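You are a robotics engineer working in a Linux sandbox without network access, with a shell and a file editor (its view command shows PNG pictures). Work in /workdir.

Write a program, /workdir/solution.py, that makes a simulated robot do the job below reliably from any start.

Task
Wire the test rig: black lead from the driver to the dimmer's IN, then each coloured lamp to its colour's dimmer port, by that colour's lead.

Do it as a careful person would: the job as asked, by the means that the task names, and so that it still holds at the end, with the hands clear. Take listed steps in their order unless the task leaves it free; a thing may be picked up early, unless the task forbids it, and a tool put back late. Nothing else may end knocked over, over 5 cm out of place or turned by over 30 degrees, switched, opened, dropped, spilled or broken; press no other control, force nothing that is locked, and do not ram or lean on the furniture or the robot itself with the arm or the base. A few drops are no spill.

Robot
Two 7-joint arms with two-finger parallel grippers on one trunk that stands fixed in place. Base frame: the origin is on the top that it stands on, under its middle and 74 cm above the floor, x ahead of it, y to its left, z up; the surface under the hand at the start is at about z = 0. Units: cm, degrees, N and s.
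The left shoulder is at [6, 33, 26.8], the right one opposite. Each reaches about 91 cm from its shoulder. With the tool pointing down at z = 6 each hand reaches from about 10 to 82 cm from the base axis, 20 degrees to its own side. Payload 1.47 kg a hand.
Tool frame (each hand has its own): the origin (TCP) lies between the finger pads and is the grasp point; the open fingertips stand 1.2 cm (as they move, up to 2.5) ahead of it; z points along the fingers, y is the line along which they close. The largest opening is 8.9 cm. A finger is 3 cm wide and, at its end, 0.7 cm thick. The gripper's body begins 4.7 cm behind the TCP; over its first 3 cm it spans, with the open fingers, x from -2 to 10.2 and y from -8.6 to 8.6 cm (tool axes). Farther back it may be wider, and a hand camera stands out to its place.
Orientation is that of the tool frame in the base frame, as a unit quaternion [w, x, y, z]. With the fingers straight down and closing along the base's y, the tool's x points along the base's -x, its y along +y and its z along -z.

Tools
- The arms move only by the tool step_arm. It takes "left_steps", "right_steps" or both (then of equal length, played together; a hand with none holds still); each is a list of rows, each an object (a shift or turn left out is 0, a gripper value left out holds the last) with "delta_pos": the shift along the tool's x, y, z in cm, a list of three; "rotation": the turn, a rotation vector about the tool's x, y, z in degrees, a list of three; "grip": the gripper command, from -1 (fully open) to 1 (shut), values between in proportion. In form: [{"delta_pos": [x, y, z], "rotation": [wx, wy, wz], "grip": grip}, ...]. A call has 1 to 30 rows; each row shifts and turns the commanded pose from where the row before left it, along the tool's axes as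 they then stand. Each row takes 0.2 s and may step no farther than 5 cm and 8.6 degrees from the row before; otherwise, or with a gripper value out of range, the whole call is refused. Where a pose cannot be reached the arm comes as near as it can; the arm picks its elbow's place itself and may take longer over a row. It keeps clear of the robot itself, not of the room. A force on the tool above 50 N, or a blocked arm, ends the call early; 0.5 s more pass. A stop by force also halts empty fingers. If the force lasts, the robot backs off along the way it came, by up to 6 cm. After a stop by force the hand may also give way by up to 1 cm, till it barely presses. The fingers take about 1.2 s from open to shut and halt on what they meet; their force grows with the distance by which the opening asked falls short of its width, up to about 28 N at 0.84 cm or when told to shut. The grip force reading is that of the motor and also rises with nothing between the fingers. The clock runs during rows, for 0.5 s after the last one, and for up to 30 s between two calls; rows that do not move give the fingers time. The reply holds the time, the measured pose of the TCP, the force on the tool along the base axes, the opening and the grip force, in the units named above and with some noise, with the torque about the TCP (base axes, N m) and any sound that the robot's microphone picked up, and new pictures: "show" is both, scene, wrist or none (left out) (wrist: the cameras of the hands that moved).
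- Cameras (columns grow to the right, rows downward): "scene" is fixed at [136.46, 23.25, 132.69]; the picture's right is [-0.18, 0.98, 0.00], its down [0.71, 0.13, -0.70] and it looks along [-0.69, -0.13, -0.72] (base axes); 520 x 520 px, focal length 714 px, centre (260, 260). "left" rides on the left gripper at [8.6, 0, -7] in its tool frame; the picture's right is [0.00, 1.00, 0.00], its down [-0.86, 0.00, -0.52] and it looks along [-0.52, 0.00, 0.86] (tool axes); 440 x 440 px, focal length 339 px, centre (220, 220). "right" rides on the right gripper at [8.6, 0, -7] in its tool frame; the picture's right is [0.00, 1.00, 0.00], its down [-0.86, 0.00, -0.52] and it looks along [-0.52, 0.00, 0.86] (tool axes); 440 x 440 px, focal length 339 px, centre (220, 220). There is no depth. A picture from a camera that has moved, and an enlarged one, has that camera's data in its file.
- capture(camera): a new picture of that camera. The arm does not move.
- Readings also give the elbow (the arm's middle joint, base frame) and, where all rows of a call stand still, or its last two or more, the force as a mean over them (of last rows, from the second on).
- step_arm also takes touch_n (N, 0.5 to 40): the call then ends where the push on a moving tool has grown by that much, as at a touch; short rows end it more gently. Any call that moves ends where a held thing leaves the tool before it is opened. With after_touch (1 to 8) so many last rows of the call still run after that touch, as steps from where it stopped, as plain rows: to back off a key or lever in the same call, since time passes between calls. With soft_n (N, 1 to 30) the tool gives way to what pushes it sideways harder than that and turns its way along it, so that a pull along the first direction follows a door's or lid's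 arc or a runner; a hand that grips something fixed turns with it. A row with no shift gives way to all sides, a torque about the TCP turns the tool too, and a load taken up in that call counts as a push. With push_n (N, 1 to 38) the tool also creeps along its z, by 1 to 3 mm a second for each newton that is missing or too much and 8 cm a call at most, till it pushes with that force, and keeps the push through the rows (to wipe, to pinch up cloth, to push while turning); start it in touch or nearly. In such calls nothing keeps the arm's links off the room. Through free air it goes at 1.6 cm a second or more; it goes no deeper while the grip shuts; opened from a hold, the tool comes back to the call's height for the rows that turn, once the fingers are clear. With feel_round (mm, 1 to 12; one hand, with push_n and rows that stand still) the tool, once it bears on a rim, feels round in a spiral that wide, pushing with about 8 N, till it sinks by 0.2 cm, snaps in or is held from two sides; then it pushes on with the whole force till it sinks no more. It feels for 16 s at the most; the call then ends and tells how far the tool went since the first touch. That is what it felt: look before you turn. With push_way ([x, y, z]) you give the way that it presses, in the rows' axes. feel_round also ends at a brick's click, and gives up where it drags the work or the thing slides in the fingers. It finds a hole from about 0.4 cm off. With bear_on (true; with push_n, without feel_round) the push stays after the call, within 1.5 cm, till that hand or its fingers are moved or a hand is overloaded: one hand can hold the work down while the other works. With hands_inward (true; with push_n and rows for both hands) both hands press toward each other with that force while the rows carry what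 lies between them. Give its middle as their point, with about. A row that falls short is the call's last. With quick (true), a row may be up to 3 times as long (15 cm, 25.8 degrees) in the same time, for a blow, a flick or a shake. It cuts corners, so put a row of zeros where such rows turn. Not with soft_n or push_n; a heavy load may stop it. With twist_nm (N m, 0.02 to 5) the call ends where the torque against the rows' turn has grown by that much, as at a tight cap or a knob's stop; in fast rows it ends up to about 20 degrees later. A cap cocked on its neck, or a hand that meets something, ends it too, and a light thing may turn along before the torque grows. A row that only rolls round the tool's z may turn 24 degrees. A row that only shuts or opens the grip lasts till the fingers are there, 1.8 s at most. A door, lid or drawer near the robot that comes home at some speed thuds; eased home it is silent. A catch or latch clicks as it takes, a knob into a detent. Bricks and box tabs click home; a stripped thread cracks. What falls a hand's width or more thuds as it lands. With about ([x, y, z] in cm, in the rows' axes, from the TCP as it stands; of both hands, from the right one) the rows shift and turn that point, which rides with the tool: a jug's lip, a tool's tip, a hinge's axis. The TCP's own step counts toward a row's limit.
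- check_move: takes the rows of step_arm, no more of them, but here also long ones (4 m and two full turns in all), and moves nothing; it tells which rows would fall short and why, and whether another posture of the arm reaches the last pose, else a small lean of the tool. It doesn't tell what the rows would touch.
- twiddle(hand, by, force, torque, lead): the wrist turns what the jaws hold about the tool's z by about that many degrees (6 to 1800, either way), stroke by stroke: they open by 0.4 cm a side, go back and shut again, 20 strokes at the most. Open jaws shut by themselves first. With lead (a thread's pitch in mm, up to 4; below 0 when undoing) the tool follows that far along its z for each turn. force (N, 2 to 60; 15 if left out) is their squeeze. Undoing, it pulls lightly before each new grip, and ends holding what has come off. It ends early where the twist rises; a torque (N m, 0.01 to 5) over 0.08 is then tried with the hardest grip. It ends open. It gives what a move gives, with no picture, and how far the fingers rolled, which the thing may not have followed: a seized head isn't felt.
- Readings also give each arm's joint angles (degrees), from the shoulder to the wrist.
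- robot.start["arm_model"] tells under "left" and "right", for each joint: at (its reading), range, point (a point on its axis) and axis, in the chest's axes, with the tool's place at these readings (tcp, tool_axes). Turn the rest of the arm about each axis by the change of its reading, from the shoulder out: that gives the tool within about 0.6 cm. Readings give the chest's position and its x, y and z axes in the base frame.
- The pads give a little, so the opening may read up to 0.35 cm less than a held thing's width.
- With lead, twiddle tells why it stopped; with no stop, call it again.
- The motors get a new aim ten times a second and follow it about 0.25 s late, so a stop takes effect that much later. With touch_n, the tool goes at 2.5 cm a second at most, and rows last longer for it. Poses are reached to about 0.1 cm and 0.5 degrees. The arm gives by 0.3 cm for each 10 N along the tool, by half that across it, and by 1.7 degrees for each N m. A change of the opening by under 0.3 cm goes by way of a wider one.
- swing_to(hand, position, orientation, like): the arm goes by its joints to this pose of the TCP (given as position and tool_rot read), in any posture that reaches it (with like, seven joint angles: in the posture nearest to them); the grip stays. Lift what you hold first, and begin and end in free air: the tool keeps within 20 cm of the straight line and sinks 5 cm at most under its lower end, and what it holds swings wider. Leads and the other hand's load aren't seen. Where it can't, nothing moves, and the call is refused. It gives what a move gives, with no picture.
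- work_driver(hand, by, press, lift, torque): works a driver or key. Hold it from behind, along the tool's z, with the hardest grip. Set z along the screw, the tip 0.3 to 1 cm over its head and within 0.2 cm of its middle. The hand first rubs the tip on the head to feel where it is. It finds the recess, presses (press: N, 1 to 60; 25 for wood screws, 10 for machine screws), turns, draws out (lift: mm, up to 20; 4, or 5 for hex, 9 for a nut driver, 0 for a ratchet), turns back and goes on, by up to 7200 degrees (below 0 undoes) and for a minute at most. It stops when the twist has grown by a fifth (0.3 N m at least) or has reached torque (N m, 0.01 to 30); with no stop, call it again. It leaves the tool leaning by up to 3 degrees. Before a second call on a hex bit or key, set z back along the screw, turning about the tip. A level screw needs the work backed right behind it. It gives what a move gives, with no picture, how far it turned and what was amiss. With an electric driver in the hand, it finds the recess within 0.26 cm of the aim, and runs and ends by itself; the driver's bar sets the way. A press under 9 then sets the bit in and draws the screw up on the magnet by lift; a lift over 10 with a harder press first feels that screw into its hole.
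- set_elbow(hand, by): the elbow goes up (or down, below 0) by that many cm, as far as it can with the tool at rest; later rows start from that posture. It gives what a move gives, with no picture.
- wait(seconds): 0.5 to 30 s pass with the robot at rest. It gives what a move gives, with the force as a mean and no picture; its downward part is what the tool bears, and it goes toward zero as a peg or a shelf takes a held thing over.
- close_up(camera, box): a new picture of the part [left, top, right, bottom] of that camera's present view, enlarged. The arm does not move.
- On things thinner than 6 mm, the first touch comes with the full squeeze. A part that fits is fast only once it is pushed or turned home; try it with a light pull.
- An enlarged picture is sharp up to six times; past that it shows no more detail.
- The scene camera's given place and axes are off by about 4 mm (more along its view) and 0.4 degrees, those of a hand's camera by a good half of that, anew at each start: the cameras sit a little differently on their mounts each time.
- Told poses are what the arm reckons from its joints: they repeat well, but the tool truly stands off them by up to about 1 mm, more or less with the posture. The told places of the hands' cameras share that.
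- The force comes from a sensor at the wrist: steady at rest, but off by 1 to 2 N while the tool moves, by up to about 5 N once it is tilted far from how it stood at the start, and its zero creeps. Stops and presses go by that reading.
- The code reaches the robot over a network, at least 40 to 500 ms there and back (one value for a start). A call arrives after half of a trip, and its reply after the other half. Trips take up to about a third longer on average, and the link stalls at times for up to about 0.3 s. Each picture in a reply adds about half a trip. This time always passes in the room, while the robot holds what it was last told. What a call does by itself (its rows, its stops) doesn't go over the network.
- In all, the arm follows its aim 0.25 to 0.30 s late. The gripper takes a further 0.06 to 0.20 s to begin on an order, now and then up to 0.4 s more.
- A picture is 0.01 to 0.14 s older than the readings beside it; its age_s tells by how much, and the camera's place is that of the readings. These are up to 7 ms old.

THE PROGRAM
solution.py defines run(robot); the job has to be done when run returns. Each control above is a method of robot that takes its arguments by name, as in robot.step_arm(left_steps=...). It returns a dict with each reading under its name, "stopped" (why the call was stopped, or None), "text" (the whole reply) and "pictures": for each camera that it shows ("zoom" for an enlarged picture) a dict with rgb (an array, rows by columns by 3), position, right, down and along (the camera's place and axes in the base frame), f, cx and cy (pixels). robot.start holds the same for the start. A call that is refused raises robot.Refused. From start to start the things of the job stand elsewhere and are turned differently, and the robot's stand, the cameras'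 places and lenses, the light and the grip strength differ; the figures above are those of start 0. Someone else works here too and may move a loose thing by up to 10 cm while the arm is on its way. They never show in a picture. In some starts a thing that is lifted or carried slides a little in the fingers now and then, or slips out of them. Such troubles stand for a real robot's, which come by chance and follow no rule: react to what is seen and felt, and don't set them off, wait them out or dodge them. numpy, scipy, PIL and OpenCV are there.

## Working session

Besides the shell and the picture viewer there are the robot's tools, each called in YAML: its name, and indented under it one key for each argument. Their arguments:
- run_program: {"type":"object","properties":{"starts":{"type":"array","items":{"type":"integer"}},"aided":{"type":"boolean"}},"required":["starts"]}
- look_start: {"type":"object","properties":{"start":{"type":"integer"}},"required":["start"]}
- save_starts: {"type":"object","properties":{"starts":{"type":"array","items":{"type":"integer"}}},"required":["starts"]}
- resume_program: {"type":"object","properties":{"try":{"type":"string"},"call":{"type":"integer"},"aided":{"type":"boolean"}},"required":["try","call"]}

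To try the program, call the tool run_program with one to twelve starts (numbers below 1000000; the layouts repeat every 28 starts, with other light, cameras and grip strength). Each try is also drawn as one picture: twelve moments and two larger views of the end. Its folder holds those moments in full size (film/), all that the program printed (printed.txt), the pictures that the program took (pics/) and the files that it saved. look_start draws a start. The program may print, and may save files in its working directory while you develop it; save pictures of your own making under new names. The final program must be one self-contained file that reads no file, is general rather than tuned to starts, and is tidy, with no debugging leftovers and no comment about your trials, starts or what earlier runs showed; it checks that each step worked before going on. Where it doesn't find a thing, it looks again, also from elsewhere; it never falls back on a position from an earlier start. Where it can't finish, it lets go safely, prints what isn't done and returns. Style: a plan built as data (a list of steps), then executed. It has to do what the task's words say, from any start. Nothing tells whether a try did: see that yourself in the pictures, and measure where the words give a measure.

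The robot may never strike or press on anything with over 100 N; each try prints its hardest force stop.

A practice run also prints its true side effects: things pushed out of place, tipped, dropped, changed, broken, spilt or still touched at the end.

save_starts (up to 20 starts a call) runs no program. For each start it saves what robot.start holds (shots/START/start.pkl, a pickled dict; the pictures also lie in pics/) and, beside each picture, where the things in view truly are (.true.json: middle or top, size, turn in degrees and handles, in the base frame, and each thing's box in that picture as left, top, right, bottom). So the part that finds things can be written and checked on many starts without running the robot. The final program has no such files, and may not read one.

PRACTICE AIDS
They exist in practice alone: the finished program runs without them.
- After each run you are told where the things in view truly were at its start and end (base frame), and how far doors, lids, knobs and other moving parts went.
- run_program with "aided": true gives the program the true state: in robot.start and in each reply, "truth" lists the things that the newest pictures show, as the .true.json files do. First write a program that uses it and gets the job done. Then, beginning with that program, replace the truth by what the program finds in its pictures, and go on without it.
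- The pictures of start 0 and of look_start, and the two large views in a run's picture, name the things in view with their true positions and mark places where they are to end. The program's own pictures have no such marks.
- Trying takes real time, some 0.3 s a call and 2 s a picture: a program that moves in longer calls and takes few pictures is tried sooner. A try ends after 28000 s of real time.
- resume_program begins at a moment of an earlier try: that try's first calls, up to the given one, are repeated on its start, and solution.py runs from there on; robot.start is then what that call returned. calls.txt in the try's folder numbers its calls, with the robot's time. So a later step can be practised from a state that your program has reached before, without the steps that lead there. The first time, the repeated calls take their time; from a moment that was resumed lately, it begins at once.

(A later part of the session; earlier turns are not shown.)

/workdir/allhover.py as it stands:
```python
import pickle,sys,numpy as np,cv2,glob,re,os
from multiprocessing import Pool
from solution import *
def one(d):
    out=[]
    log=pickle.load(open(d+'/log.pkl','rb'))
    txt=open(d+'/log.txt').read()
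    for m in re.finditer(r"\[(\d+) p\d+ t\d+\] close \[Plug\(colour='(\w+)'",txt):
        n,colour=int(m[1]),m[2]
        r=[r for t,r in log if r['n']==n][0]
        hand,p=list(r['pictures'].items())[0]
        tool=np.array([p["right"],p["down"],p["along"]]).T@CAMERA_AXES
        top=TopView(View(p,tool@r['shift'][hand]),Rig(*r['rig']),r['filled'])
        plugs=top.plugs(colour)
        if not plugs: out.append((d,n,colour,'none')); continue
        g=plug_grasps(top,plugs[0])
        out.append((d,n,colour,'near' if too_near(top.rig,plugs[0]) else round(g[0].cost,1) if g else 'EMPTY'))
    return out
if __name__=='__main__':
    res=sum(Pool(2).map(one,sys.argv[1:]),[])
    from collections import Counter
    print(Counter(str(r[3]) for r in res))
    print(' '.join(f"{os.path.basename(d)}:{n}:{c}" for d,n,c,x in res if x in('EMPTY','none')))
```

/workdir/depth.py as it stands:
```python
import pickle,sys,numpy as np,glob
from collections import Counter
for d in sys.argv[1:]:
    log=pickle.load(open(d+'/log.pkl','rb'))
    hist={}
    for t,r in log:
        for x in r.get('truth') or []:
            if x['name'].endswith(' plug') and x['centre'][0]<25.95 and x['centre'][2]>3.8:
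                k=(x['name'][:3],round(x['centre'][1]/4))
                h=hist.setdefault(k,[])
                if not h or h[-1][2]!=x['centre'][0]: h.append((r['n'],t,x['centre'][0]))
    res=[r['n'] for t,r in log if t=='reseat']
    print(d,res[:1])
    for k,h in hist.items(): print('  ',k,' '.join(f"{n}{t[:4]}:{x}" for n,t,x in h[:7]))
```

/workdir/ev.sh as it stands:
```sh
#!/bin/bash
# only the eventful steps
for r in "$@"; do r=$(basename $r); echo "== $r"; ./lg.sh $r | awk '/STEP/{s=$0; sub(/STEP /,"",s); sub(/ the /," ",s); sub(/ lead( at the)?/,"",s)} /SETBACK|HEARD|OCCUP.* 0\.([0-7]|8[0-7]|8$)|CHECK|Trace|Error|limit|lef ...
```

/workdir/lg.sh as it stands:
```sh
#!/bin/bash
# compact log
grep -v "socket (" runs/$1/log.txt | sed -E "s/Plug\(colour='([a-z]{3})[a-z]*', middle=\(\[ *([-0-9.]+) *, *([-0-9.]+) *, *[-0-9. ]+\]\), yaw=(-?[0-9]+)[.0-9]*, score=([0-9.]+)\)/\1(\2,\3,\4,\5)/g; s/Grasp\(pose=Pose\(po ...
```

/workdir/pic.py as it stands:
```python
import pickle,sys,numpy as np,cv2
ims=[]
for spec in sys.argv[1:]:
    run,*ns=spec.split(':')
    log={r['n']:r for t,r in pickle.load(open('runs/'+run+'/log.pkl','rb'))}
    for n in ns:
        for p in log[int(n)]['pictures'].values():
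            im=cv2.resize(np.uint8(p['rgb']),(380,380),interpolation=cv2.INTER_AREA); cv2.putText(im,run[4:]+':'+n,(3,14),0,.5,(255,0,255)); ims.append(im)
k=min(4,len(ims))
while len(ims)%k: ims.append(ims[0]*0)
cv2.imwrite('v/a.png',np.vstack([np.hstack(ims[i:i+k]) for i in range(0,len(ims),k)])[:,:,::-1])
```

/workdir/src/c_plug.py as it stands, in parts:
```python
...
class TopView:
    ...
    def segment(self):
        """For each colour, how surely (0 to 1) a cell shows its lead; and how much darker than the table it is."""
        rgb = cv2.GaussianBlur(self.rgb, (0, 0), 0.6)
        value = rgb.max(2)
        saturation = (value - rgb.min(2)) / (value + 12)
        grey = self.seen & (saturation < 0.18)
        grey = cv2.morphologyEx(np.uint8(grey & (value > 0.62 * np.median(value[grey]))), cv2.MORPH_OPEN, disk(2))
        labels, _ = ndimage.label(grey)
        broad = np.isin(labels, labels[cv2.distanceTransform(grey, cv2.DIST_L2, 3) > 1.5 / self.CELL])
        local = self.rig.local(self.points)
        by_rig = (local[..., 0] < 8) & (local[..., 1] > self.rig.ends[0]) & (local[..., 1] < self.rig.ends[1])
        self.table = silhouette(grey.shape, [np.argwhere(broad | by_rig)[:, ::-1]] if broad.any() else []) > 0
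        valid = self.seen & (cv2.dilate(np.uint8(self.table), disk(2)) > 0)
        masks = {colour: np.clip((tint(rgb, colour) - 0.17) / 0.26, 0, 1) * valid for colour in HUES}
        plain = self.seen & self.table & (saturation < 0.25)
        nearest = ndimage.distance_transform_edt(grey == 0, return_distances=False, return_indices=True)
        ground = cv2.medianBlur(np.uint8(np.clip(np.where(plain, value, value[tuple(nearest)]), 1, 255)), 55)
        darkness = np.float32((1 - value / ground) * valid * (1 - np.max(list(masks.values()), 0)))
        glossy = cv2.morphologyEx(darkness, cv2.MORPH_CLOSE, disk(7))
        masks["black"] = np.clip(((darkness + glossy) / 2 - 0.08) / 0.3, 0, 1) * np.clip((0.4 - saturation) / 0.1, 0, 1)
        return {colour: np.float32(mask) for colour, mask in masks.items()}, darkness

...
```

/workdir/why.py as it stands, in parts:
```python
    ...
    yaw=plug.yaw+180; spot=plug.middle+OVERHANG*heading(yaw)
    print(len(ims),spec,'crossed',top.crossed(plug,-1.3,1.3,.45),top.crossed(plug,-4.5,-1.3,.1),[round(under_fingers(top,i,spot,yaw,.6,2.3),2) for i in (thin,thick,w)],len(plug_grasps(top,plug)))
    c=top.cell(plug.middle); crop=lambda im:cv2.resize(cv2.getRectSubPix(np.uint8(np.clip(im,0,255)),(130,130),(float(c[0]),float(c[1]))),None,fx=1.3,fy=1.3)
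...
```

```bash
cd /workdir; ./ev.sh runs/021_* | cut -c1-110; grep -h "push" runs/021_start30030/log.txt | head -6; grep -h "pull" runs/021_*/log.txt | awk '{print $5,$6,$7}' | sort -k2 -n | tail -3; python3 depth.py runs/021_start30030 | head -4
```

```text
== 021_start30019
[20 p11 t26] lay out red: FREED
[100 p32 t162] plug in yellow dimmer: FREED
== 021_start30024
[20 p11 t25] lay out red: FREED
[33 p14 t46] lay out yellow: FREED
[46 p17 t66] lay out yellow: FREED
[126 p38 t196] plug in yellow dimmer: FREED
[164 p48 t258] plug in red lamp: FREED
== 021_start30026
== 021_start30028
[20 p11 t27] lay out red: FREED
== 021_start30030
[20 p11 t28] lay out red: FREED
[100 p32 t172] plug in yellow dimmer: FREED
[181 p54 t311] plug in blue lamp: FREED
[196 p58 t340] plug in blue lamp: FREED
[211 p62 t371] plug in blue lamp: FREED
[246 p71 t432] plug in blue dimmer: FREED
== 021_start30032
[20 p11 t28] lay out red: FREED
[35 p14 t54] lay out red: FREED
[48 p17 t77] lay out black: FREED
[129 p38 t217] plug in yellow dimmer: FREED
[167 p48 t289] plug in red lamp: FREED
== 021_start30034
[20 p11 t24] lay out red: FREED
[100 p32 t154] plug in yellow dimmer: FREED
[136 p41 t213] plug in red lamp: the plug does not sit well in the fingers
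== 021_start30037
[20 p11 t25] lay out red: FREED
[127 p39 t204] plug in red lamp: FREED
[142 p43 t231] plug in red lamp: FREED
== 021_start30039
[20 p11 t35] lay out red: FREED
[33 p14 t64] lay out red: FREED
[113 p35 t231] plug in yellow dimmer: FREED
== 021_start30041
[20 p11 t34] lay out red: FREED
[103 p32 t205] plug in yellow dimmer: FREED
[184 p53 t365] plug in blue lamp: FREED
[228 p68 t446] plug in blue dimmer: FREED
[47 p18 t78] push snap [ 1.4 -0.3  0.3] [[-0.75, 0.01, 0.13]]
[48 p18 t81] push None [15.2 -2.8 -5.8] []
[69 p24 t121] push snap [1.5 0.  0.1] [[-1.02, 0.07, 0.14]]
[70 p24 t124] push None [14.7 -0.8 -4.7] []
[92 p30 t162] push snap [ 1.2 -0.9 -0.5] [[-0.69, 0.02, 0.06]]
[93 p30 t164] push None [14.4 -2.5 -7.2] []
6.08 0.08 0
6.19 0.09 0
7.88 0.09 0
runs/021_start30030 []
   ('bla', -4) 47push:25.6
   ('bla', -1) 69push:25.6 74let_:25.7
   ('yel', 9) 92push:25.6
```

run_program:
  starts: [40012,40013,40014,40017,40018,40019,40021,40023,40025,40029]

```text
start 40012: the program ran to its end; ended at 471 s after 281 calls; force stops 0; side effects: none; picture: runs/022_start40012/film.png
truly, at the start (base frame, cm): blue lead middle [45.6, 11.1, 0.2]; blue plug middle [43.8, -8.3, 0.7], turned -78.0 degrees; blue plug middle [47.4, 30.5, 0.7], turned 97.0 degrees; black lead middle [39.5, -4.5, 0.2]; black plug middle [41.8, -23.9, 0.7], turned -66.0 degrees; black plug middle [37.2, 14.8, 0.7], turned 113.0 degrees; yellow lead middle [34.3, 0.5, 0.2]; yellow plug middle [31.9, -25.4, 0.7], turned -179.0 degrees; yellow plug middle [36.5, 26.4, 0.7], turned 111.0 degrees; red lead middle [32.2, 7.9, 0.3]; red plug middle [33.6, -18.1, 0.7], turned -85.0 degrees; red plug middle [30.8, 33.8, 0.7], turned 152.0 degrees
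truly, at the end (base frame, cm): blue lead middle [35.6, 23.2, 2.2]; blue plug middle [25.6, 17.2, 4.3], turned -162.0 degrees; blue plug middle [25.6, 29.5, 4.3], turned -154.0 degrees; black lead middle [35.3, -3.4, 2.1]; black plug middle [25.6, -10.0, 4.2], turned -149.0 degrees; black plug middle [25.6, 2.8, 4.3], turned 174.0 degrees; yellow lead middle [35.8, 24.6, 1.6]; yellow plug middle [25.6, 7.6, 4.2], turned -130.0 degrees; yellow plug middle [25.7, 42.5, 4.2], turned 115.0 degrees; red lead middle [36.1, -5.2, 1.9]; red plug middle [25.6, -22.5, 4.3], turned -151.0 degrees; red plug middle [25.6, 12.4, 4.3], turned 163.0 degrees; round joiner middle [37.8, -39.0, 1.1], turned 90.0 degrees
The rig is wired.

start 40013: the program ran to its end; ended at 358 s after 216 calls; force stops 0; side effects: none; picture: runs/022_start40013/film.png
truly, at the start (base frame, cm): blue lead middle [43.2, 18.6, 0.2]; blue plug middle [46.6, -0.6, 0.7], turned -63.0 degrees; blue plug middle [39.8, 37.8, 0.7], turned 112.0 degrees; black lead middle [42.1, -0.9, 0.2]; black plug middle [44.4, -20.3, 0.7], turned -65.0 degrees; black plug middle [39.7, 18.4, 0.7], turned 114.0 degrees; yellow lead middle [36.0, 4.6, 0.2]; yellow plug middle [35.6, -21.4, 0.7], turned -90.0 degrees; yellow plug middle [36.2, 30.6, 0.7], turned 110.0 degrees; red lead middle [31.5, 7.0, 0.2]; red plug middle [32.1, -19.0, 0.7], turned -95.0 degrees; red plug middle [30.7, 33.0, 0.7], turned 89.0 degrees
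truly, at the end (base frame, cm): blue lead middle [35.6, 18.2, 2.2]; blue plug middle [25.6, 12.2, 4.3], turned -155.0 degrees; blue plug middle [25.6, 24.5, 4.3], turned -149.0 degrees; black lead middle [35.5, -8.1, 2.2]; black plug middle [25.6, -15.0, 4.3], turned 143.0 degrees; black plug middle [25.6, -2.2, 4.2], turned -176.0 degrees; yellow lead middle [35.7, 20.0, 1.8]; yellow plug middle [25.6, 2.6, 4.3], turned 168.0 degrees; yellow plug middle [25.6, 37.5, 4.2], turned -177.0 degrees; red lead middle [35.8, -10.1, 1.7]; red plug middle [25.6, -27.4, 4.3], turned 115.0 degrees; red plug middle [25.6, 7.4, 4.3], turned 170.0 degrees
The rig is wired.

start 40014: the program ran to its end; ended at 490 s after 255 calls; force stops 0; side effects: none; picture: runs/022_start40014/film.png
truly, at the start (base frame, cm): blue lead middle [35.7, 17.3, 0.2]; blue plug middle [32.5, -1.8, 0.7], turned -97.0 degrees; blue plug middle [38.9, 36.6, 0.7], turned 100.0 degrees; black lead middle [41.0, -3.3, 0.2]; black plug middle [40.4, -22.7, 0.7], turned -82.0 degrees; black plug middle [41.9, 16.2, 0.7], turned 110.0 degrees; yellow lead middle [34.9, 10.9, 0.3]; yellow plug middle [42.4, -13.7, 0.7], turned -71.0 degrees; yellow plug middle [29.5, 36.0, 0.7], turned 58.0 degrees; red lead middle [29.5, -2.0, 0.2]; red plug middle [27.9, -27.9, 0.7], turned -117.0 degrees; red plug middle [30.9, 24.0, 0.7], turned 104.0 degrees
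truly, at the end (base frame, cm): blue lead middle [35.6, 18.2, 2.2]; blue plug middle [25.6, 12.2, 4.3], turned -161.0 degrees; blue plug middle [25.6, 24.5, 4.3], turned -155.0 degrees; black lead middle [35.5, -7.2, 2.1]; black plug middle [25.6, -14.9, 4.2], turned -46.0 degrees; black plug middle [25.6, -2.2, 4.3], turned -177.0 degrees; yellow lead middle [35.8, 19.6, 1.7]; yellow plug middle [25.6, 2.6, 4.3], turned -162.0 degrees; yellow plug middle [25.7, 37.5, 4.2], turned 123.0 degrees; red lead middle [35.1, -11.2, 1.5]; red plug middle [25.6, -27.5, 4.3], turned 177.0 degrees; red plug middle [25.6, 7.4, 4.3], turned -161.0 degrees
The rig is wired.

start 40017: the program ran to its end; ended at 482 s after 276 calls; force stops 0; side effects: none; picture: runs/022_start40017/film.png
truly, at the start (base frame, cm): blue lead middle [43.4, 3.4, 0.4]; blue plug middle [41.7, -16.0, 0.8], turned -97.0 degrees; blue plug middle [43.9, 22.9, 0.7], turned -5.0 degrees; black lead middle [41.8, -7.0, 0.2]; black plug middle [46.4, -26.0, 0.7], turned -59.0 degrees; black plug middle [36.9, 11.8, 0.7], turned 106.0 degrees; yellow lead middle [37.7, 5.6, 0.2]; yellow plug middle [32.8, -19.8, 0.7], turned -106.0 degrees; yellow plug middle [41.0, 31.3, 0.7], turned 110.0 degrees; red lead middle [33.0, -2.0, 0.3]; red plug middle [36.4, -27.6, 0.7], turned -167.0 degrees; red plug middle [30.4, 23.8, 0.7], turned 127.0 degrees
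truly, at the end (base frame, cm): blue lead middle [35.6, 17.8, 2.2]; blue plug middle [25.6, 12.2, 4.3], turned -178.0 degrees; blue plug middle [25.6, 24.5, 4.3], turned 171.0 degrees; black lead middle [35.5, -8.8, 2.1]; black plug middle [25.6, -15.0, 4.2], turned 146.0 degrees; black plug middle [25.6, -2.2, 4.2], turned -126.0 degrees; yellow lead middle [35.9, 19.9, 1.6]; yellow plug middle [25.6, 2.6, 4.2], turned -96.0 degrees; yellow plug middle [25.6, 37.5, 4.2], turned 100.0 degrees; red lead middle [35.6, -10.0, 1.7]; red plug middle [25.6, -27.5, 4.3], turned 167.0 degrees; red plug middle [25.6, 7.4, 4.3], turned 169.0 degrees; round joiner middle [37.8, -44.0, 1.1], turned 90.0 degrees
The rig is wired.

start 40018: the program ran to its end; ended at 395 s after 240 calls; force stops 0; side effects: none; picture: runs/022_start40018/film.png
truly, at the start (base frame, cm): blue lead middle [46.1, 9.6, 0.2]; blue plug middle [46.9, -9.9, 0.7], turned -71.0 degrees; blue plug middle [45.3, 29.0, 0.7], turned 105.0 degrees; black lead middle [41.5, 0.0, 0.2]; black plug middle [45.3, -19.1, 0.7], turned -60.0 degrees; black plug middle [37.6, 19.1, 0.7], turned 118.0 degrees; yellow lead middle [36.8, 4.1, 0.2]; yellow plug middle [39.7, -21.7, 0.7], turned -82.0 degrees; yellow plug middle [33.8, 29.9, 0.7], turned 117.0 degrees; red lead middle [27.6, 11.4, 0.2]; red plug middle [27.9, -14.6, 0.7], turned -95.0 degrees; red plug middle [27.2, 37.3, 0.7], turned 89.0 degrees
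truly, at the end (base frame, cm): blue lead middle [35.6, 18.1, 2.2]; blue plug middle [25.6, 12.2, 4.3], turned 169.0 degrees; blue plug middle [25.6, 24.5, 4.3], turned -180.0 degrees; black lead middle [35.5, -8.5, 2.1]; black plug middle [25.6, -15.0, 4.2], turned -170.0 degrees; black plug middle [25.6, -2.2, 4.3], turned -126.0 degrees; yellow lead middle [35.8, 19.9, 1.8]; yellow plug middle [25.6, 2.6, 4.3], turned -179.0 degrees; yellow plug middle [25.6, 37.5, 4.2], turned 125.0 degrees; red lead middle [35.9, -10.1, 1.9]; red plug middle [25.6, -27.5, 4.3], turned -172.0 degrees; red plug middle [25.6, 7.4, 4.3], turned 176.0 degrees
The rig is wired.

start 40019: the program ran to its end; ended at 732 s after 427 calls; force stops 0; side effects: none; picture: runs/022_start40019/film.png
truly, at the start (base frame, cm): blue lead middle [45.0, 18.5, 0.2]; blue plug middle [46.4, -0.9, 0.7], turned -69.0 degrees; blue plug middle [43.6, 38.0, 0.7], turned 107.0 degrees; black lead middle [37.0, 1.8, 0.2]; black plug middle [40.7, -17.2, 0.7], turned -65.0 degrees; black plug middle [33.1, 20.7, 0.7], turned 128.0 degrees; yellow lead middle [36.7, -0.6, 0.3]; yellow plug middle [36.4, -26.4, 0.7], turned -70.0 degrees; yellow plug middle [37.7, 25.2, 0.7], turned 39.0 degrees; red lead middle [34.1, 9.7, 0.3]; red plug middle [30.3, -15.9, 0.7], turned -128.0 degrees; red plug middle [37.9, 35.3, 0.7], turned 84.0 degrees
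truly, at the end (base frame, cm): blue lead middle [35.6, 18.2, 2.2]; blue plug middle [25.6, 12.2, 4.3], turned -179.0 degrees; blue plug middle [25.6, 24.5, 4.3], turned -152.0 degrees; black lead middle [34.3, -10.6, 2.7]; black plug middle [25.6, -15.0, 4.2], turned -94.0 degrees; black plug middle [25.6, -2.2, 4.1], turned 1.0 degrees; yellow lead middle [35.7, 19.8, 1.7]; yellow plug middle [25.6, 2.6, 4.2], turned 176.0 degrees; yellow plug middle [25.6, 37.5, 4.2], turned -140.0 degrees; red lead middle [35.9, -10.2, 1.8]; red plug middle [25.6, -27.5, 4.3], turned -164.0 degrees; red plug middle [25.6, 7.4, 4.3], turned -165.0 degrees
The rig is wired.

start 40021: the program ran to its end; ended at 417 s after 252 calls; force stops 0; side effects: none; picture: runs/022_start40021/film.png
truly, at the start (base frame, cm): blue lead middle [44.9, 2.5, 0.2]; blue plug middle [43.0, -16.9, 0.7], turned -79.0 degrees; blue plug middle [46.9, 21.9, 0.7], turned 97.0 degrees; black lead middle [37.5, 0.2, 0.2]; black plug middle [37.6, -19.3, 0.7], turned -73.0 degrees; black plug middle [37.4, 19.7, 0.7], turned 105.0 degrees; yellow lead middle [33.9, -3.4, 0.3]; yellow plug middle [36.2, -29.3, 0.7], turned -108.0 degrees; yellow plug middle [30.9, 22.4, 0.7], turned 126.0 degrees; red lead middle [33.5, 9.8, 0.2]; red plug middle [29.1, -15.7, 0.7], turned -100.0 degrees; red plug middle [38.2, 35.1, 0.7], turned 83.0 degrees
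truly, at the end (base frame, cm): blue lead middle [35.6, 18.2, 2.2]; blue plug middle [25.6, 12.2, 4.3], turned 171.0 degrees; blue plug middle [25.6, 24.5, 4.3], turned 163.0 degrees; black lead middle [35.5, -8.5, 2.2]; black plug middle [25.6, -15.0, 4.3], turned 154.0 degrees; black plug middle [25.6, -2.2, 4.3], turned 170.0 degrees; yellow lead middle [35.9, 20.2, 1.7]; yellow plug middle [25.6, 2.7, 4.1], turned -50.0 degrees; yellow plug middle [25.6, 37.5, 4.2], turned 134.0 degrees; red lead middle [35.7, -9.9, 1.6]; red plug middle [25.6, -27.5, 4.3], turned 154.0 degrees; red plug middle [25.6, 7.4, 4.3], turned -177.0 degrees
The rig is wired.

start 40023: the program ran to its end; ended at 439 s after 261 calls; force stops 0; side effects: none; picture: runs/022_start40023/film.png
truly, at the start (base frame, cm): blue lead middle [37.1, 18.4, 0.2]; blue plug middle [33.2, -0.6, 0.7], turned -89.0 degrees; blue plug middle [42.2, 37.0, 0.7], turned 78.0 degrees; black lead middle [37.5, 2.2, 0.4]; black plug middle [37.8, -16.8, 0.7], turned -21.0 degrees; black plug middle [41.9, 21.1, 0.7], turned -22.0 degrees; yellow lead middle [38.1, 5.4, 0.3]; yellow plug middle [41.7, -20.1, 0.7], turned -115.0 degrees; yellow plug middle [36.1, 31.0, 0.7], turned 165.0 degrees; red lead middle [33.0, -2.4, 0.2]; red plug middle [36.4, -28.1, 0.7], turned -87.0 degrees; red plug middle [29.7, 23.3, 0.7], turned 97.0 degrees
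truly, at the end (base frame, cm): blue lead middle [35.6, 18.2, 2.2]; blue plug middle [25.6, 12.2, 4.3], turned -176.0 degrees; blue plug middle [25.6, 24.5, 4.3], turned -173.0 degrees; black lead middle [35.5, -8.7, 2.2]; black plug middle [25.6, -15.0, 4.2], turned -168.0 degrees; black plug middle [25.6, -2.2, 4.3], turned 179.0 degrees; yellow lead middle [35.8, 20.1, 1.7]; yellow plug middle [25.6, 2.6, 4.3], turned 177.0 degrees; yellow plug middle [25.6, 37.5, 4.2], turned 138.0 degrees; red lead middle [35.2, -11.0, 1.5]; red plug middle [25.6, -27.5, 4.3], turned 167.0 degrees; red plug middle [25.6, 7.4, 4.3], turned -174.0 degrees
The rig is wired.

start 40025: the program ran to its end; ended at 428 s after 217 calls; force stops 0; side effects: none; picture: runs/022_start40025/film.png
truly, at the start (base frame, cm): blue lead middle [39.1, 6.9, 0.3]; blue plug middle [33.9, -11.6, 0.7], turned -115.0 degrees; blue plug middle [41.0, 26.3, 0.7], turned 59.0 degrees; black lead middle [37.9, -11.3, 0.2]; black plug middle [39.3, -30.8, 0.7], turned -61.0 degrees; black plug middle [36.1, 8.1, 0.7], turned 130.0 degrees; yellow lead middle [39.3, 3.3, 0.4]; yellow plug middle [42.4, -22.3, 0.7], turned -48.0 degrees; yellow plug middle [35.4, 29.0, 0.7], turned 114.0 degrees; red lead middle [32.4, -6.8, 0.2]; red plug middle [32.9, -32.7, 0.7], turned -97.0 degrees; red plug middle [31.7, 19.2, 0.7], turned 91.0 degrees
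truly, at the end (base frame, cm): blue lead middle [35.6, 12.9, 2.2]; blue plug middle [25.6, 7.2, 4.3], turned -178.0 degrees; blue plug middle [25.6, 19.5, 4.3], turned 155.0 degrees; black lead middle [35.2, -13.4, 2.1]; black plug middle [25.6, -20.0, 4.3], turned 172.0 degrees; black plug middle [25.6, -7.2, 4.3], turned 146.0 degrees; yellow lead middle [35.7, 15.0, 1.8]; yellow plug middle [25.6, -2.4, 4.3], turned -173.0 degrees; yellow plug middle [25.6, 32.5, 4.2], turned 135.0 degrees; red lead middle [35.4, -15.3, 1.5]; red plug middle [25.6, -32.5, 4.3], turned 175.0 degrees; red plug middle [25.6, 2.4, 4.3], turned 164.0 degrees
The rig is wired.

start 40029: the program ran to its end; ended at 362 s after 228 calls; force stops 0; side effects: none; picture: runs/022_start40029/film.png
truly, at the start (base frame, cm): blue lead middle [45.3, 16.4, 0.2]; blue plug middle [46.3, -3.0, 0.7], turned -70.0 degrees; blue plug middle [44.4, 35.9, 0.7], turned 105.0 degrees; black lead middle [37.7, 6.6, 0.2]; black plug middle [37.7, -12.8, 0.7], turned -72.0 degrees; black plug middle [37.6, 26.1, 0.7], turned 107.0 degrees; yellow lead middle [29.0, 12.8, 0.2]; yellow plug middle [27.9, -13.2, 0.7], turned -91.0 degrees; yellow plug middle [30.0, 38.7, 0.7], turned 108.0 degrees; red lead middle [31.1, -5.0, 0.2]; red plug middle [29.9, -30.9, 0.7], turned -99.0 degrees; red plug middle [32.2, 21.0, 0.7], turned 85.0 degrees
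truly, at the end (base frame, cm): blue lead middle [35.6, 18.2, 2.2]; blue plug middle [25.6, 12.2, 4.3], turned -176.0 degrees; blue plug middle [25.6, 24.5, 4.3], turned -151.0 degrees; black lead middle [33.8, -4.6, 3.1]; black plug middle [25.6, -15.0, 4.3], turned -145.0 degrees; black plug middle [25.6, -2.1, 4.3], turned -152.0 degrees; yellow lead middle [35.3, 19.0, 1.7]; yellow plug middle [25.6, 2.6, 4.3], turned 158.0 degrees; yellow plug middle [25.6, 37.5, 4.3], turned -150.0 degrees; red lead middle [35.7, -10.3, 1.6]; red plug middle [25.6, -27.5, 4.3], turned -140.0 degrees; red plug middle [25.6, 7.4, 4.3], turned -180.0 degrees
The rig is wired.
```

```bash
cd /workdir; ./ev.sh runs/022_* | grep -v "lay out.*FREED" | cut -c1-120
```

```text
== 022_start40012
[42 p17 t65] plug in black dimmer: FREED
[99 p32 t161] plug in yellow dimmer: FREED
[114 p36 t190] plug in yellow dimmer: the lead could not be taken on its own
[125 p39 t206] plug in yellow dimmer: FREED
[162 p49 t265] plug in red lamp: FREED
[198 p58 t328] plug in red dimmer: FREED
== 022_start40013
[87 p29 t144] plug in yellow dimmer: FREED
== 022_start40014
[113 p35 t211] plug in yellow dimmer: FREED
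[219 p63 t418] plug in blue dimmer: FREED
== 022_start40017
[88 p29 t145] plug in yellow dimmer: FREED
[103 p33 t175] plug in yellow dimmer: FREED
[118 p37 t202] plug in yellow dimmer: FREED
[200 p59 t341] plug in blue lamp: FREED
[238 p69 t410] plug in blue dimmer: FREED
== 022_start40018
[113 p35 t183] plug in yellow dimmer: FREED
== 022_start40019
[42 p17 t64] plug in black dimmer: FREED
[57 p21 t92] plug in black dimmer:   HEARD pop
[57 p21 t92] plug in black dimmer: FREED
[57 p21 t92] plug in black dimmer:   OCCUPANCY plug in the black lead at the driver 0.70
[72 p25 t124] plug in black driver: the plug is out of its socket
[80 p27 t136] plug in black driver: FREED
[93 p30 t157] plug in black driver: the plug was not gripped squarely
[104 p33 t171] plug in black driver: FREED
[139 p42 t229] plug in black dimmer: the lead could not be taken on its own
[152 p46 t256] plug in black dimmer: the plug does not sit well in the fingers
[214 p63 t353] plug in yellow dimmer: FREED
[250 p72 t412] plug in red lamp: FREED
[263 p75 t435] plug in red lamp: the plug does not sit well in the fingers
[278 p79 t460] plug in red lamp: FREED
[278 p79 t460] plug in red lamp:   OCCUPANCY plug in the black lead at the dimmer 0.79
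[304 p84 t503] plug in red lamp: FREED
[319 p88 t534] plug in red lamp: FREED
== 022_start40021
[100 p32 t166] plug in yellow dimmer: FREED
[161 p47 t265] plug in red dimmer: the lead could not be taken on its own
== 022_start40023
[101 p32 t167] plug in yellow dimmer: FREED
[114 p35 t190] plug in yellow dimmer: the plug does not sit well in the fingers
[225 p65 t376] plug in blue dimmer: FREED
== 022_start40025
[178 p53 t342] plug in blue dimmer: FREED
== 022_start40029
```

```bash
cd /workdir && ./lg.sh 022_start40019 | awk -F'[[ ]' '$2>=42 && $2<=165' | grep -v "other\|STEP" | cut -c1-120 | head -60; python3 pic.py 022_start40019:19:41:44:47:59:60:74:92
```

```text
[42 p17 t64] OCCUPANCY plug in the black lead at the driver 0.91
[42 p17 t64] survey [bla(33.4,17.88,107,0.78), bla(35.79,-4.6,75,0.49)]
[44 p18 t67] close [bla(33.53,17.99,105,0.80)]
[47 p19 t71] grasp left [33.8 , -9.46, 2.52]), y-115.49, t0.0, r0.0), o1.9, width=0.4, c12.75)
[49 p19 t78] down 0.06 [-0.4 0.1 0.5]
[50 p19 t80] width 0.29 22.2
[50 p19 t80] shift [-0. -3. 0.] (([34.13, 15.19, 0.7 ]), 99.71)
[54 p19 t88] SETBACK the plug first had to be drawn into the open
[57 p21 t92] survey [bla(33.92,15.43,95,0.73)]
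[59 p22 t96] close [bla(34.01,15.41,96,0.71)]
[62 p23 t100] grasp left [ 34.08, -13.19, 2.52]), y-120.00, t0.0, r0.0), o1.9, width=0.4, c13.25)
[64 p23 t108] down 0.02 [-0.3 0.1 0.5]
[65 p23 t110] width 0.24 21.9
[65 p23 t110] shift [-1.55 -5.8 0. ] (([34.46, 9.68, 0.7 ]), 92.51)
[66 p23 t114] STOP (left hand): touch
[69 p23 t119] HEARD pop
[69 p23 t119] SETBACK the plug first had to be drawn into the open
[72 p25 t124] OCCUPANCY plug in the black lead at the driver 0.70
[75 p25 t131] SETBACK the plug is out of its socket
[80 p27 t136] survey [bla(33.69,7.46,98,0.74), bla(27.36,-16.97,141,0.74)]
[82 p28 t139] close [bla(27.2,-17.04,139,0.68)]
[83 p28 t139] grasp right [ 29.99, -20.44, 2.52]), y-69.00, t0.0, r0.0), o1.9, width=0.4, c1.0)
[85 p28 t144] down 0.0 [0.7 0.4 0.4]
[86 p28 t145] width 0.33 21.7
[86 p28 t145] shift [ 4. -6.93 0. ] (([ 31.2 , -23.97, 0.7 ]), 139.5)
[90 p28 t154] SETBACK the plug first had to be drawn into the open
[93 p30 t157] survey [bla(31.59,-23.46,135,0.76), bla(33.67,1.34,103,0.73)]
[95 p31 t160] close [bla(31.41,-23.55,137,0.84), bla(37.25,-23.53,-84,0.52)]
[96 p31 t160] grasp right [ 32.02, -24.11, 2.75]), y-42.74, t5.0, r0), o2.9, width=1.4, c0.0)
[98 p31 t164] down 0.07 [0.7 0. 0.4]
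[99 p31 t166] width 1.91 22.0
[99 p31 t166] SETBACK the plug was not gripped squarely
[104 p33 t171] survey [bla(31.54,-23.49,135,0.74), bla(33.62,1.42,105,0.74)]
[106 p34 t174] close [bla(31.38,-23.6,138,0.82), bla(37.22,-23.34,-82,0.53)]
[107 p34 t174] grasp right [ 33.91, -25.88, 2.52]), y-41.99, t0.0, r0), o1.9, width=0.8, c0.25)
[109 p34 t179] down 0.02 [ 0.4 0.5 -0.2]
[110 p34 t181] width 0.73 21.5
[110 p34 t181] shift [ 1.55 -5.8 0. ] (([ 32.93, -29.4 , 0.7 ]), 138.0)
[114 p34 t189] SETBACK the plug first had to be drawn into the open
[117 p36 t191] survey [bla(32.81,-29.49,156,0.77), bla(34.08,-1.58,103,0.67)]
[119 p37 t194] close [bla(32.6,-29.57,154,0.79)]
[120 p37 t194] grasp right [ 33.35, -29.93, 2.75]), y-25.49, t5.0, r0), o2.9, width=1.4, c0.0)
[122 p37 t198] down -0.00 [0.2 0. 0. ]
[123 p37 t200] width 1.41 21.8
[125 p38 t203] hold [-0.77 1.55 0.25] 0.76 1.0
[127 p39 t210] hold [-0.77 1.55 0.25] 0.74 1.0
[129 p40 t213] hold [-0.77 1.55 0.25] 0.66 1.0
[131 p40 t220] push snap [ 1.3 -0.2 -0.1] [[-0.65, 0.0, 0.04]]
[131 p40 t220] depth 1.70
[132 p40 t223] push None [12.8 -1.5 -5. ] []
[134 p40 t224] pull 4.47 0.01 0
[139 p42 t229] survey [bla(34.05,-1.55,102,0.69)]
[141 p43 t233] close [bla(33.87,-1.68,100,0.71)]
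[144 p44 t236] grasp right [ 34.37, -22.65, 2.52]), y162.95, t0.0, r0.0), o1.9, width=0.4, c12.78)
[146 p44 t246] STOP (right hand): touch
[146 p44 t246] down 0.37 [-0.8 -0.1 2.8]
[147 p44 t247] width 0.0 18.0
[147 p44 t247] SETBACK the lead could not be taken on its own
[152 p46 t256] survey [bla(33.49,-1.71,123,0.76)]
[154 p47 t259] close [bla(33.16,-1.73,123,0.78)]
```

View /workdir/v/a.png

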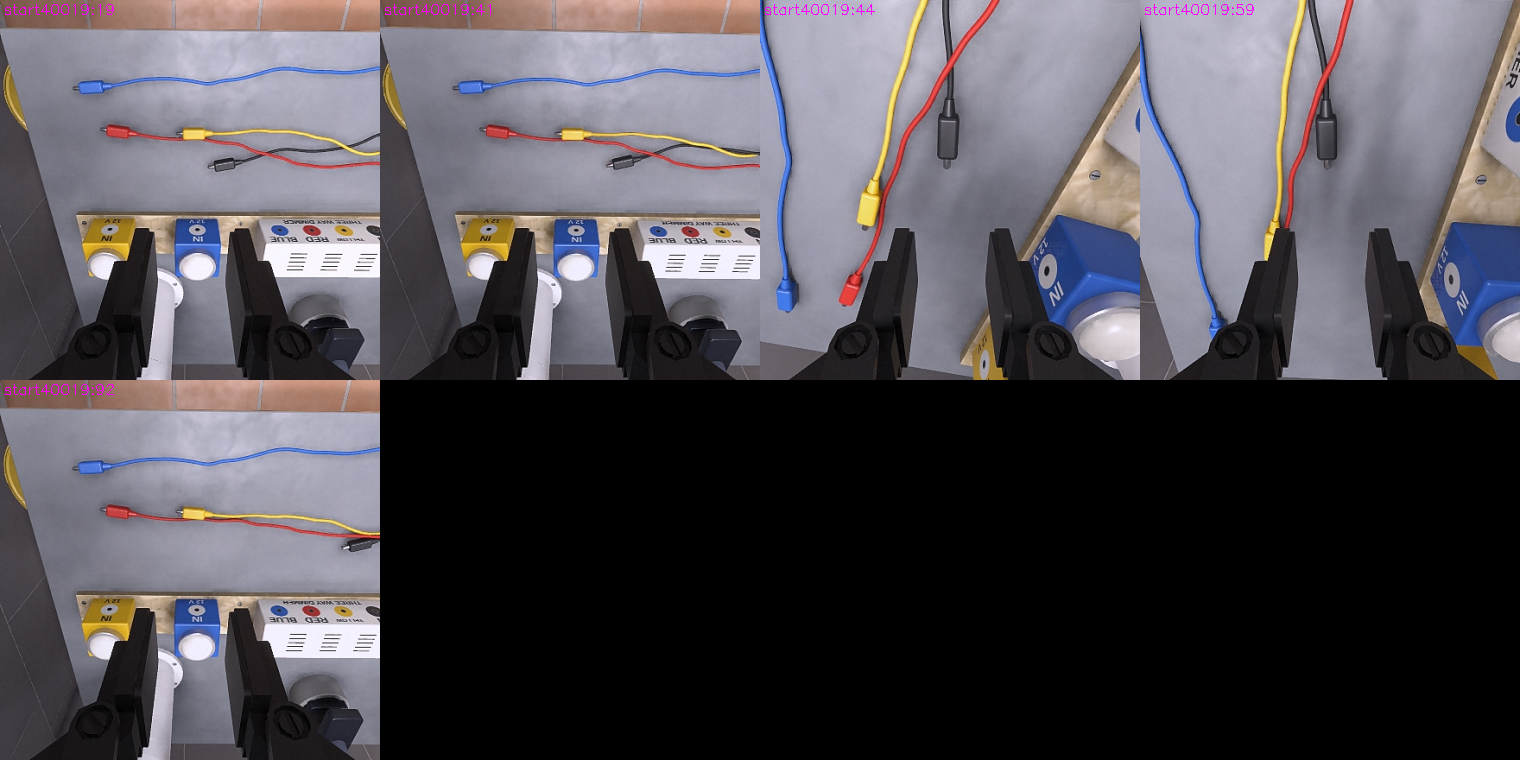

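```bash
cd /workdir && python3 allhover.py runs/021_* runs/022_* > /tmp/ah.txt; head -1 /tmp/ah.txt; sed -i 's/for i in (thin,thick,w)\],len/for i in (thin,thick,w)],round(under_fingers(top,thin,spot,yaw,.6,1.4),2),len/' why.py; python3 why.py $(tail -1 /tmp/ah.txt) | sed 's/np.float32//g; s/np.float64//g; s/_start//; s/crossed//; s/False/-/g; s/True/X/g; s/[()]//g'
```

```text
Counter({'0.0': 131, 'EMPTY': 45, 'near': 26, '0.6': 5, '2.9': 3, '0.9': 3, '0.7': 2, '2.6': 2, '2.2': 1, '2.5': 1, '0.1': 1, '2.3': 1, '3.6': 1, '3.7': 1, '0.3': 1, '2.4': 1, '1.7': 1, '4.1': 1, '0.5': 1, '3.0': 1, '6.3': 1, '3.2': 1, '3.4': 1, '3.5': 1, '2.7': 1, '0.2': 1, '4.3': 1})
0 02130019:102:yellow  - X [0.84, 0.0, 0.99] 0.49 0
1 02130024:128:yellow  - X [0.99, 0.0, 0.0] 0.25 0
2 02130024:166:red  X - [1.16, 0.0, 1.68] 0.73 0
3 02130030:102:yellow  - X [1.44, 1.17, 0.24] 0.84 0
4 02130030:183:blue  - X [1.43, 0.0, 1.79] 1.06 0
5 02130030:198:blue  - X [1.42, 0.0, 1.78] 1.08 0
6 02130030:213:blue  - X [1.5, 0.0, 1.77] 0.98 0
7 02130030:248:blue  - X [2.45, 0.0, 2.8] 1.91 0
8 02130032:131:yellow  - - [2.53, 0.32, 0.69] 1.96 0
9 02130032:169:red  - - [1.16, 0.0, 1.46] 0.76 0
10 02130034:102:yellow  - X [0.94, 0.0, 1.12] 0.52 0
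11 02130037:129:red  - X [0.0, 0.0, 0.0] 0.0 0
12 02130037:144:red  - X [0.24, 0.0, 0.24] 0.05 0
13 02130039:115:yellow  - X [0.6, 0.0, 0.61] 0.38 0
14 02130041:105:yellow  - X [0.4, 0.0, 0.4] 0.19 0
15 02130041:195:blue  X - [1.08, 0.0, 1.58] 1.03 0
16 02130041:230:blue  - - [1.03, 0.0, 1.17] 0.63 0
17 02240012:44:black  - - [0.85, 0.0, 0.0] 0.48 0
18 02240012:101:yellow  - X [1.4, 0.0, 0.0] 1.09 0
19 02240012:116:yellow  - X [1.45, 0.0, 0.0] 1.05 0
20 02240012:127:yellow  - X [0.95, 0.0, 0.0] 0.66 0
21 02240012:164:red  - X [1.06, 0.0, 1.26] 0.95 0
22 02240012:200:red  - X [1.03, 0.0, 1.45] 1.03 0
23 02240013:89:yellow  - X [0.39, 0.0, 0.39] 0.19 0
24 02240014:115:yellow  - - [0.87, 0.0, 1.16] 0.64 0
25 02240014:221:blue  X - [1.9, 0.0, 2.68] 1.37 0
26 02240017:90:yellow  - X [1.33, 0.0, 0.0] 0.97 0
27 02240017:105:yellow  - X [1.08, 0.0, 0.0] 1.08 0
28 02240017:120:yellow  - X [1.44, 0.0, 0.0] 1.1 0
29 02240017:135:yellow  - X [0.76, 0.0, 0.0] 0.48 0
30 02240017:202:blue  - - [1.35, 0.0, 1.67] 1.25 0
31 02240017:240:blue  - - [1.79, 0.0, 2.41] 1.79 0
32 02240018:115:yellow  - X [1.14, 0.0, 1.31] 0.81 0
33 02240019:44:black  - X [0.62, 0.0, 0.0] 0.32 0
34 02240019:59:black  - X [1.45, 0.0, 0.0] 1.14 0
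35 02240019:141:black  - X [2.27, 0.0, 0.0] 1.76 0
36 02240019:154:black  - X [0.63, 0.0, 0.0] 0.23 0
37 02240019:216:yellow  - - [1.22, 0.0, 1.38] 0.79 0
38 02240019:252:red  X - [0.38, 0.0, 0.48] 0.21 0
39 02240019:336:red  - - [1.19, 0.08, 1.47] 0.84 0
40 02240021:102:yellow  - X [0.46, 0.0, 0.46] 0.26 0
41 02240021:163:red  - - [0.36, 0.0, 0.36] 0.01 0
42 02240023:103:yellow  - - [1.19, 0.0, 1.19] 0.48 0
43 02240023:227:blue  X - [1.78, 0.0, 2.38] 1.1 0
44 02240025:180:blue  - - [2.29, 0.0, 2.68] 1.87 0
```

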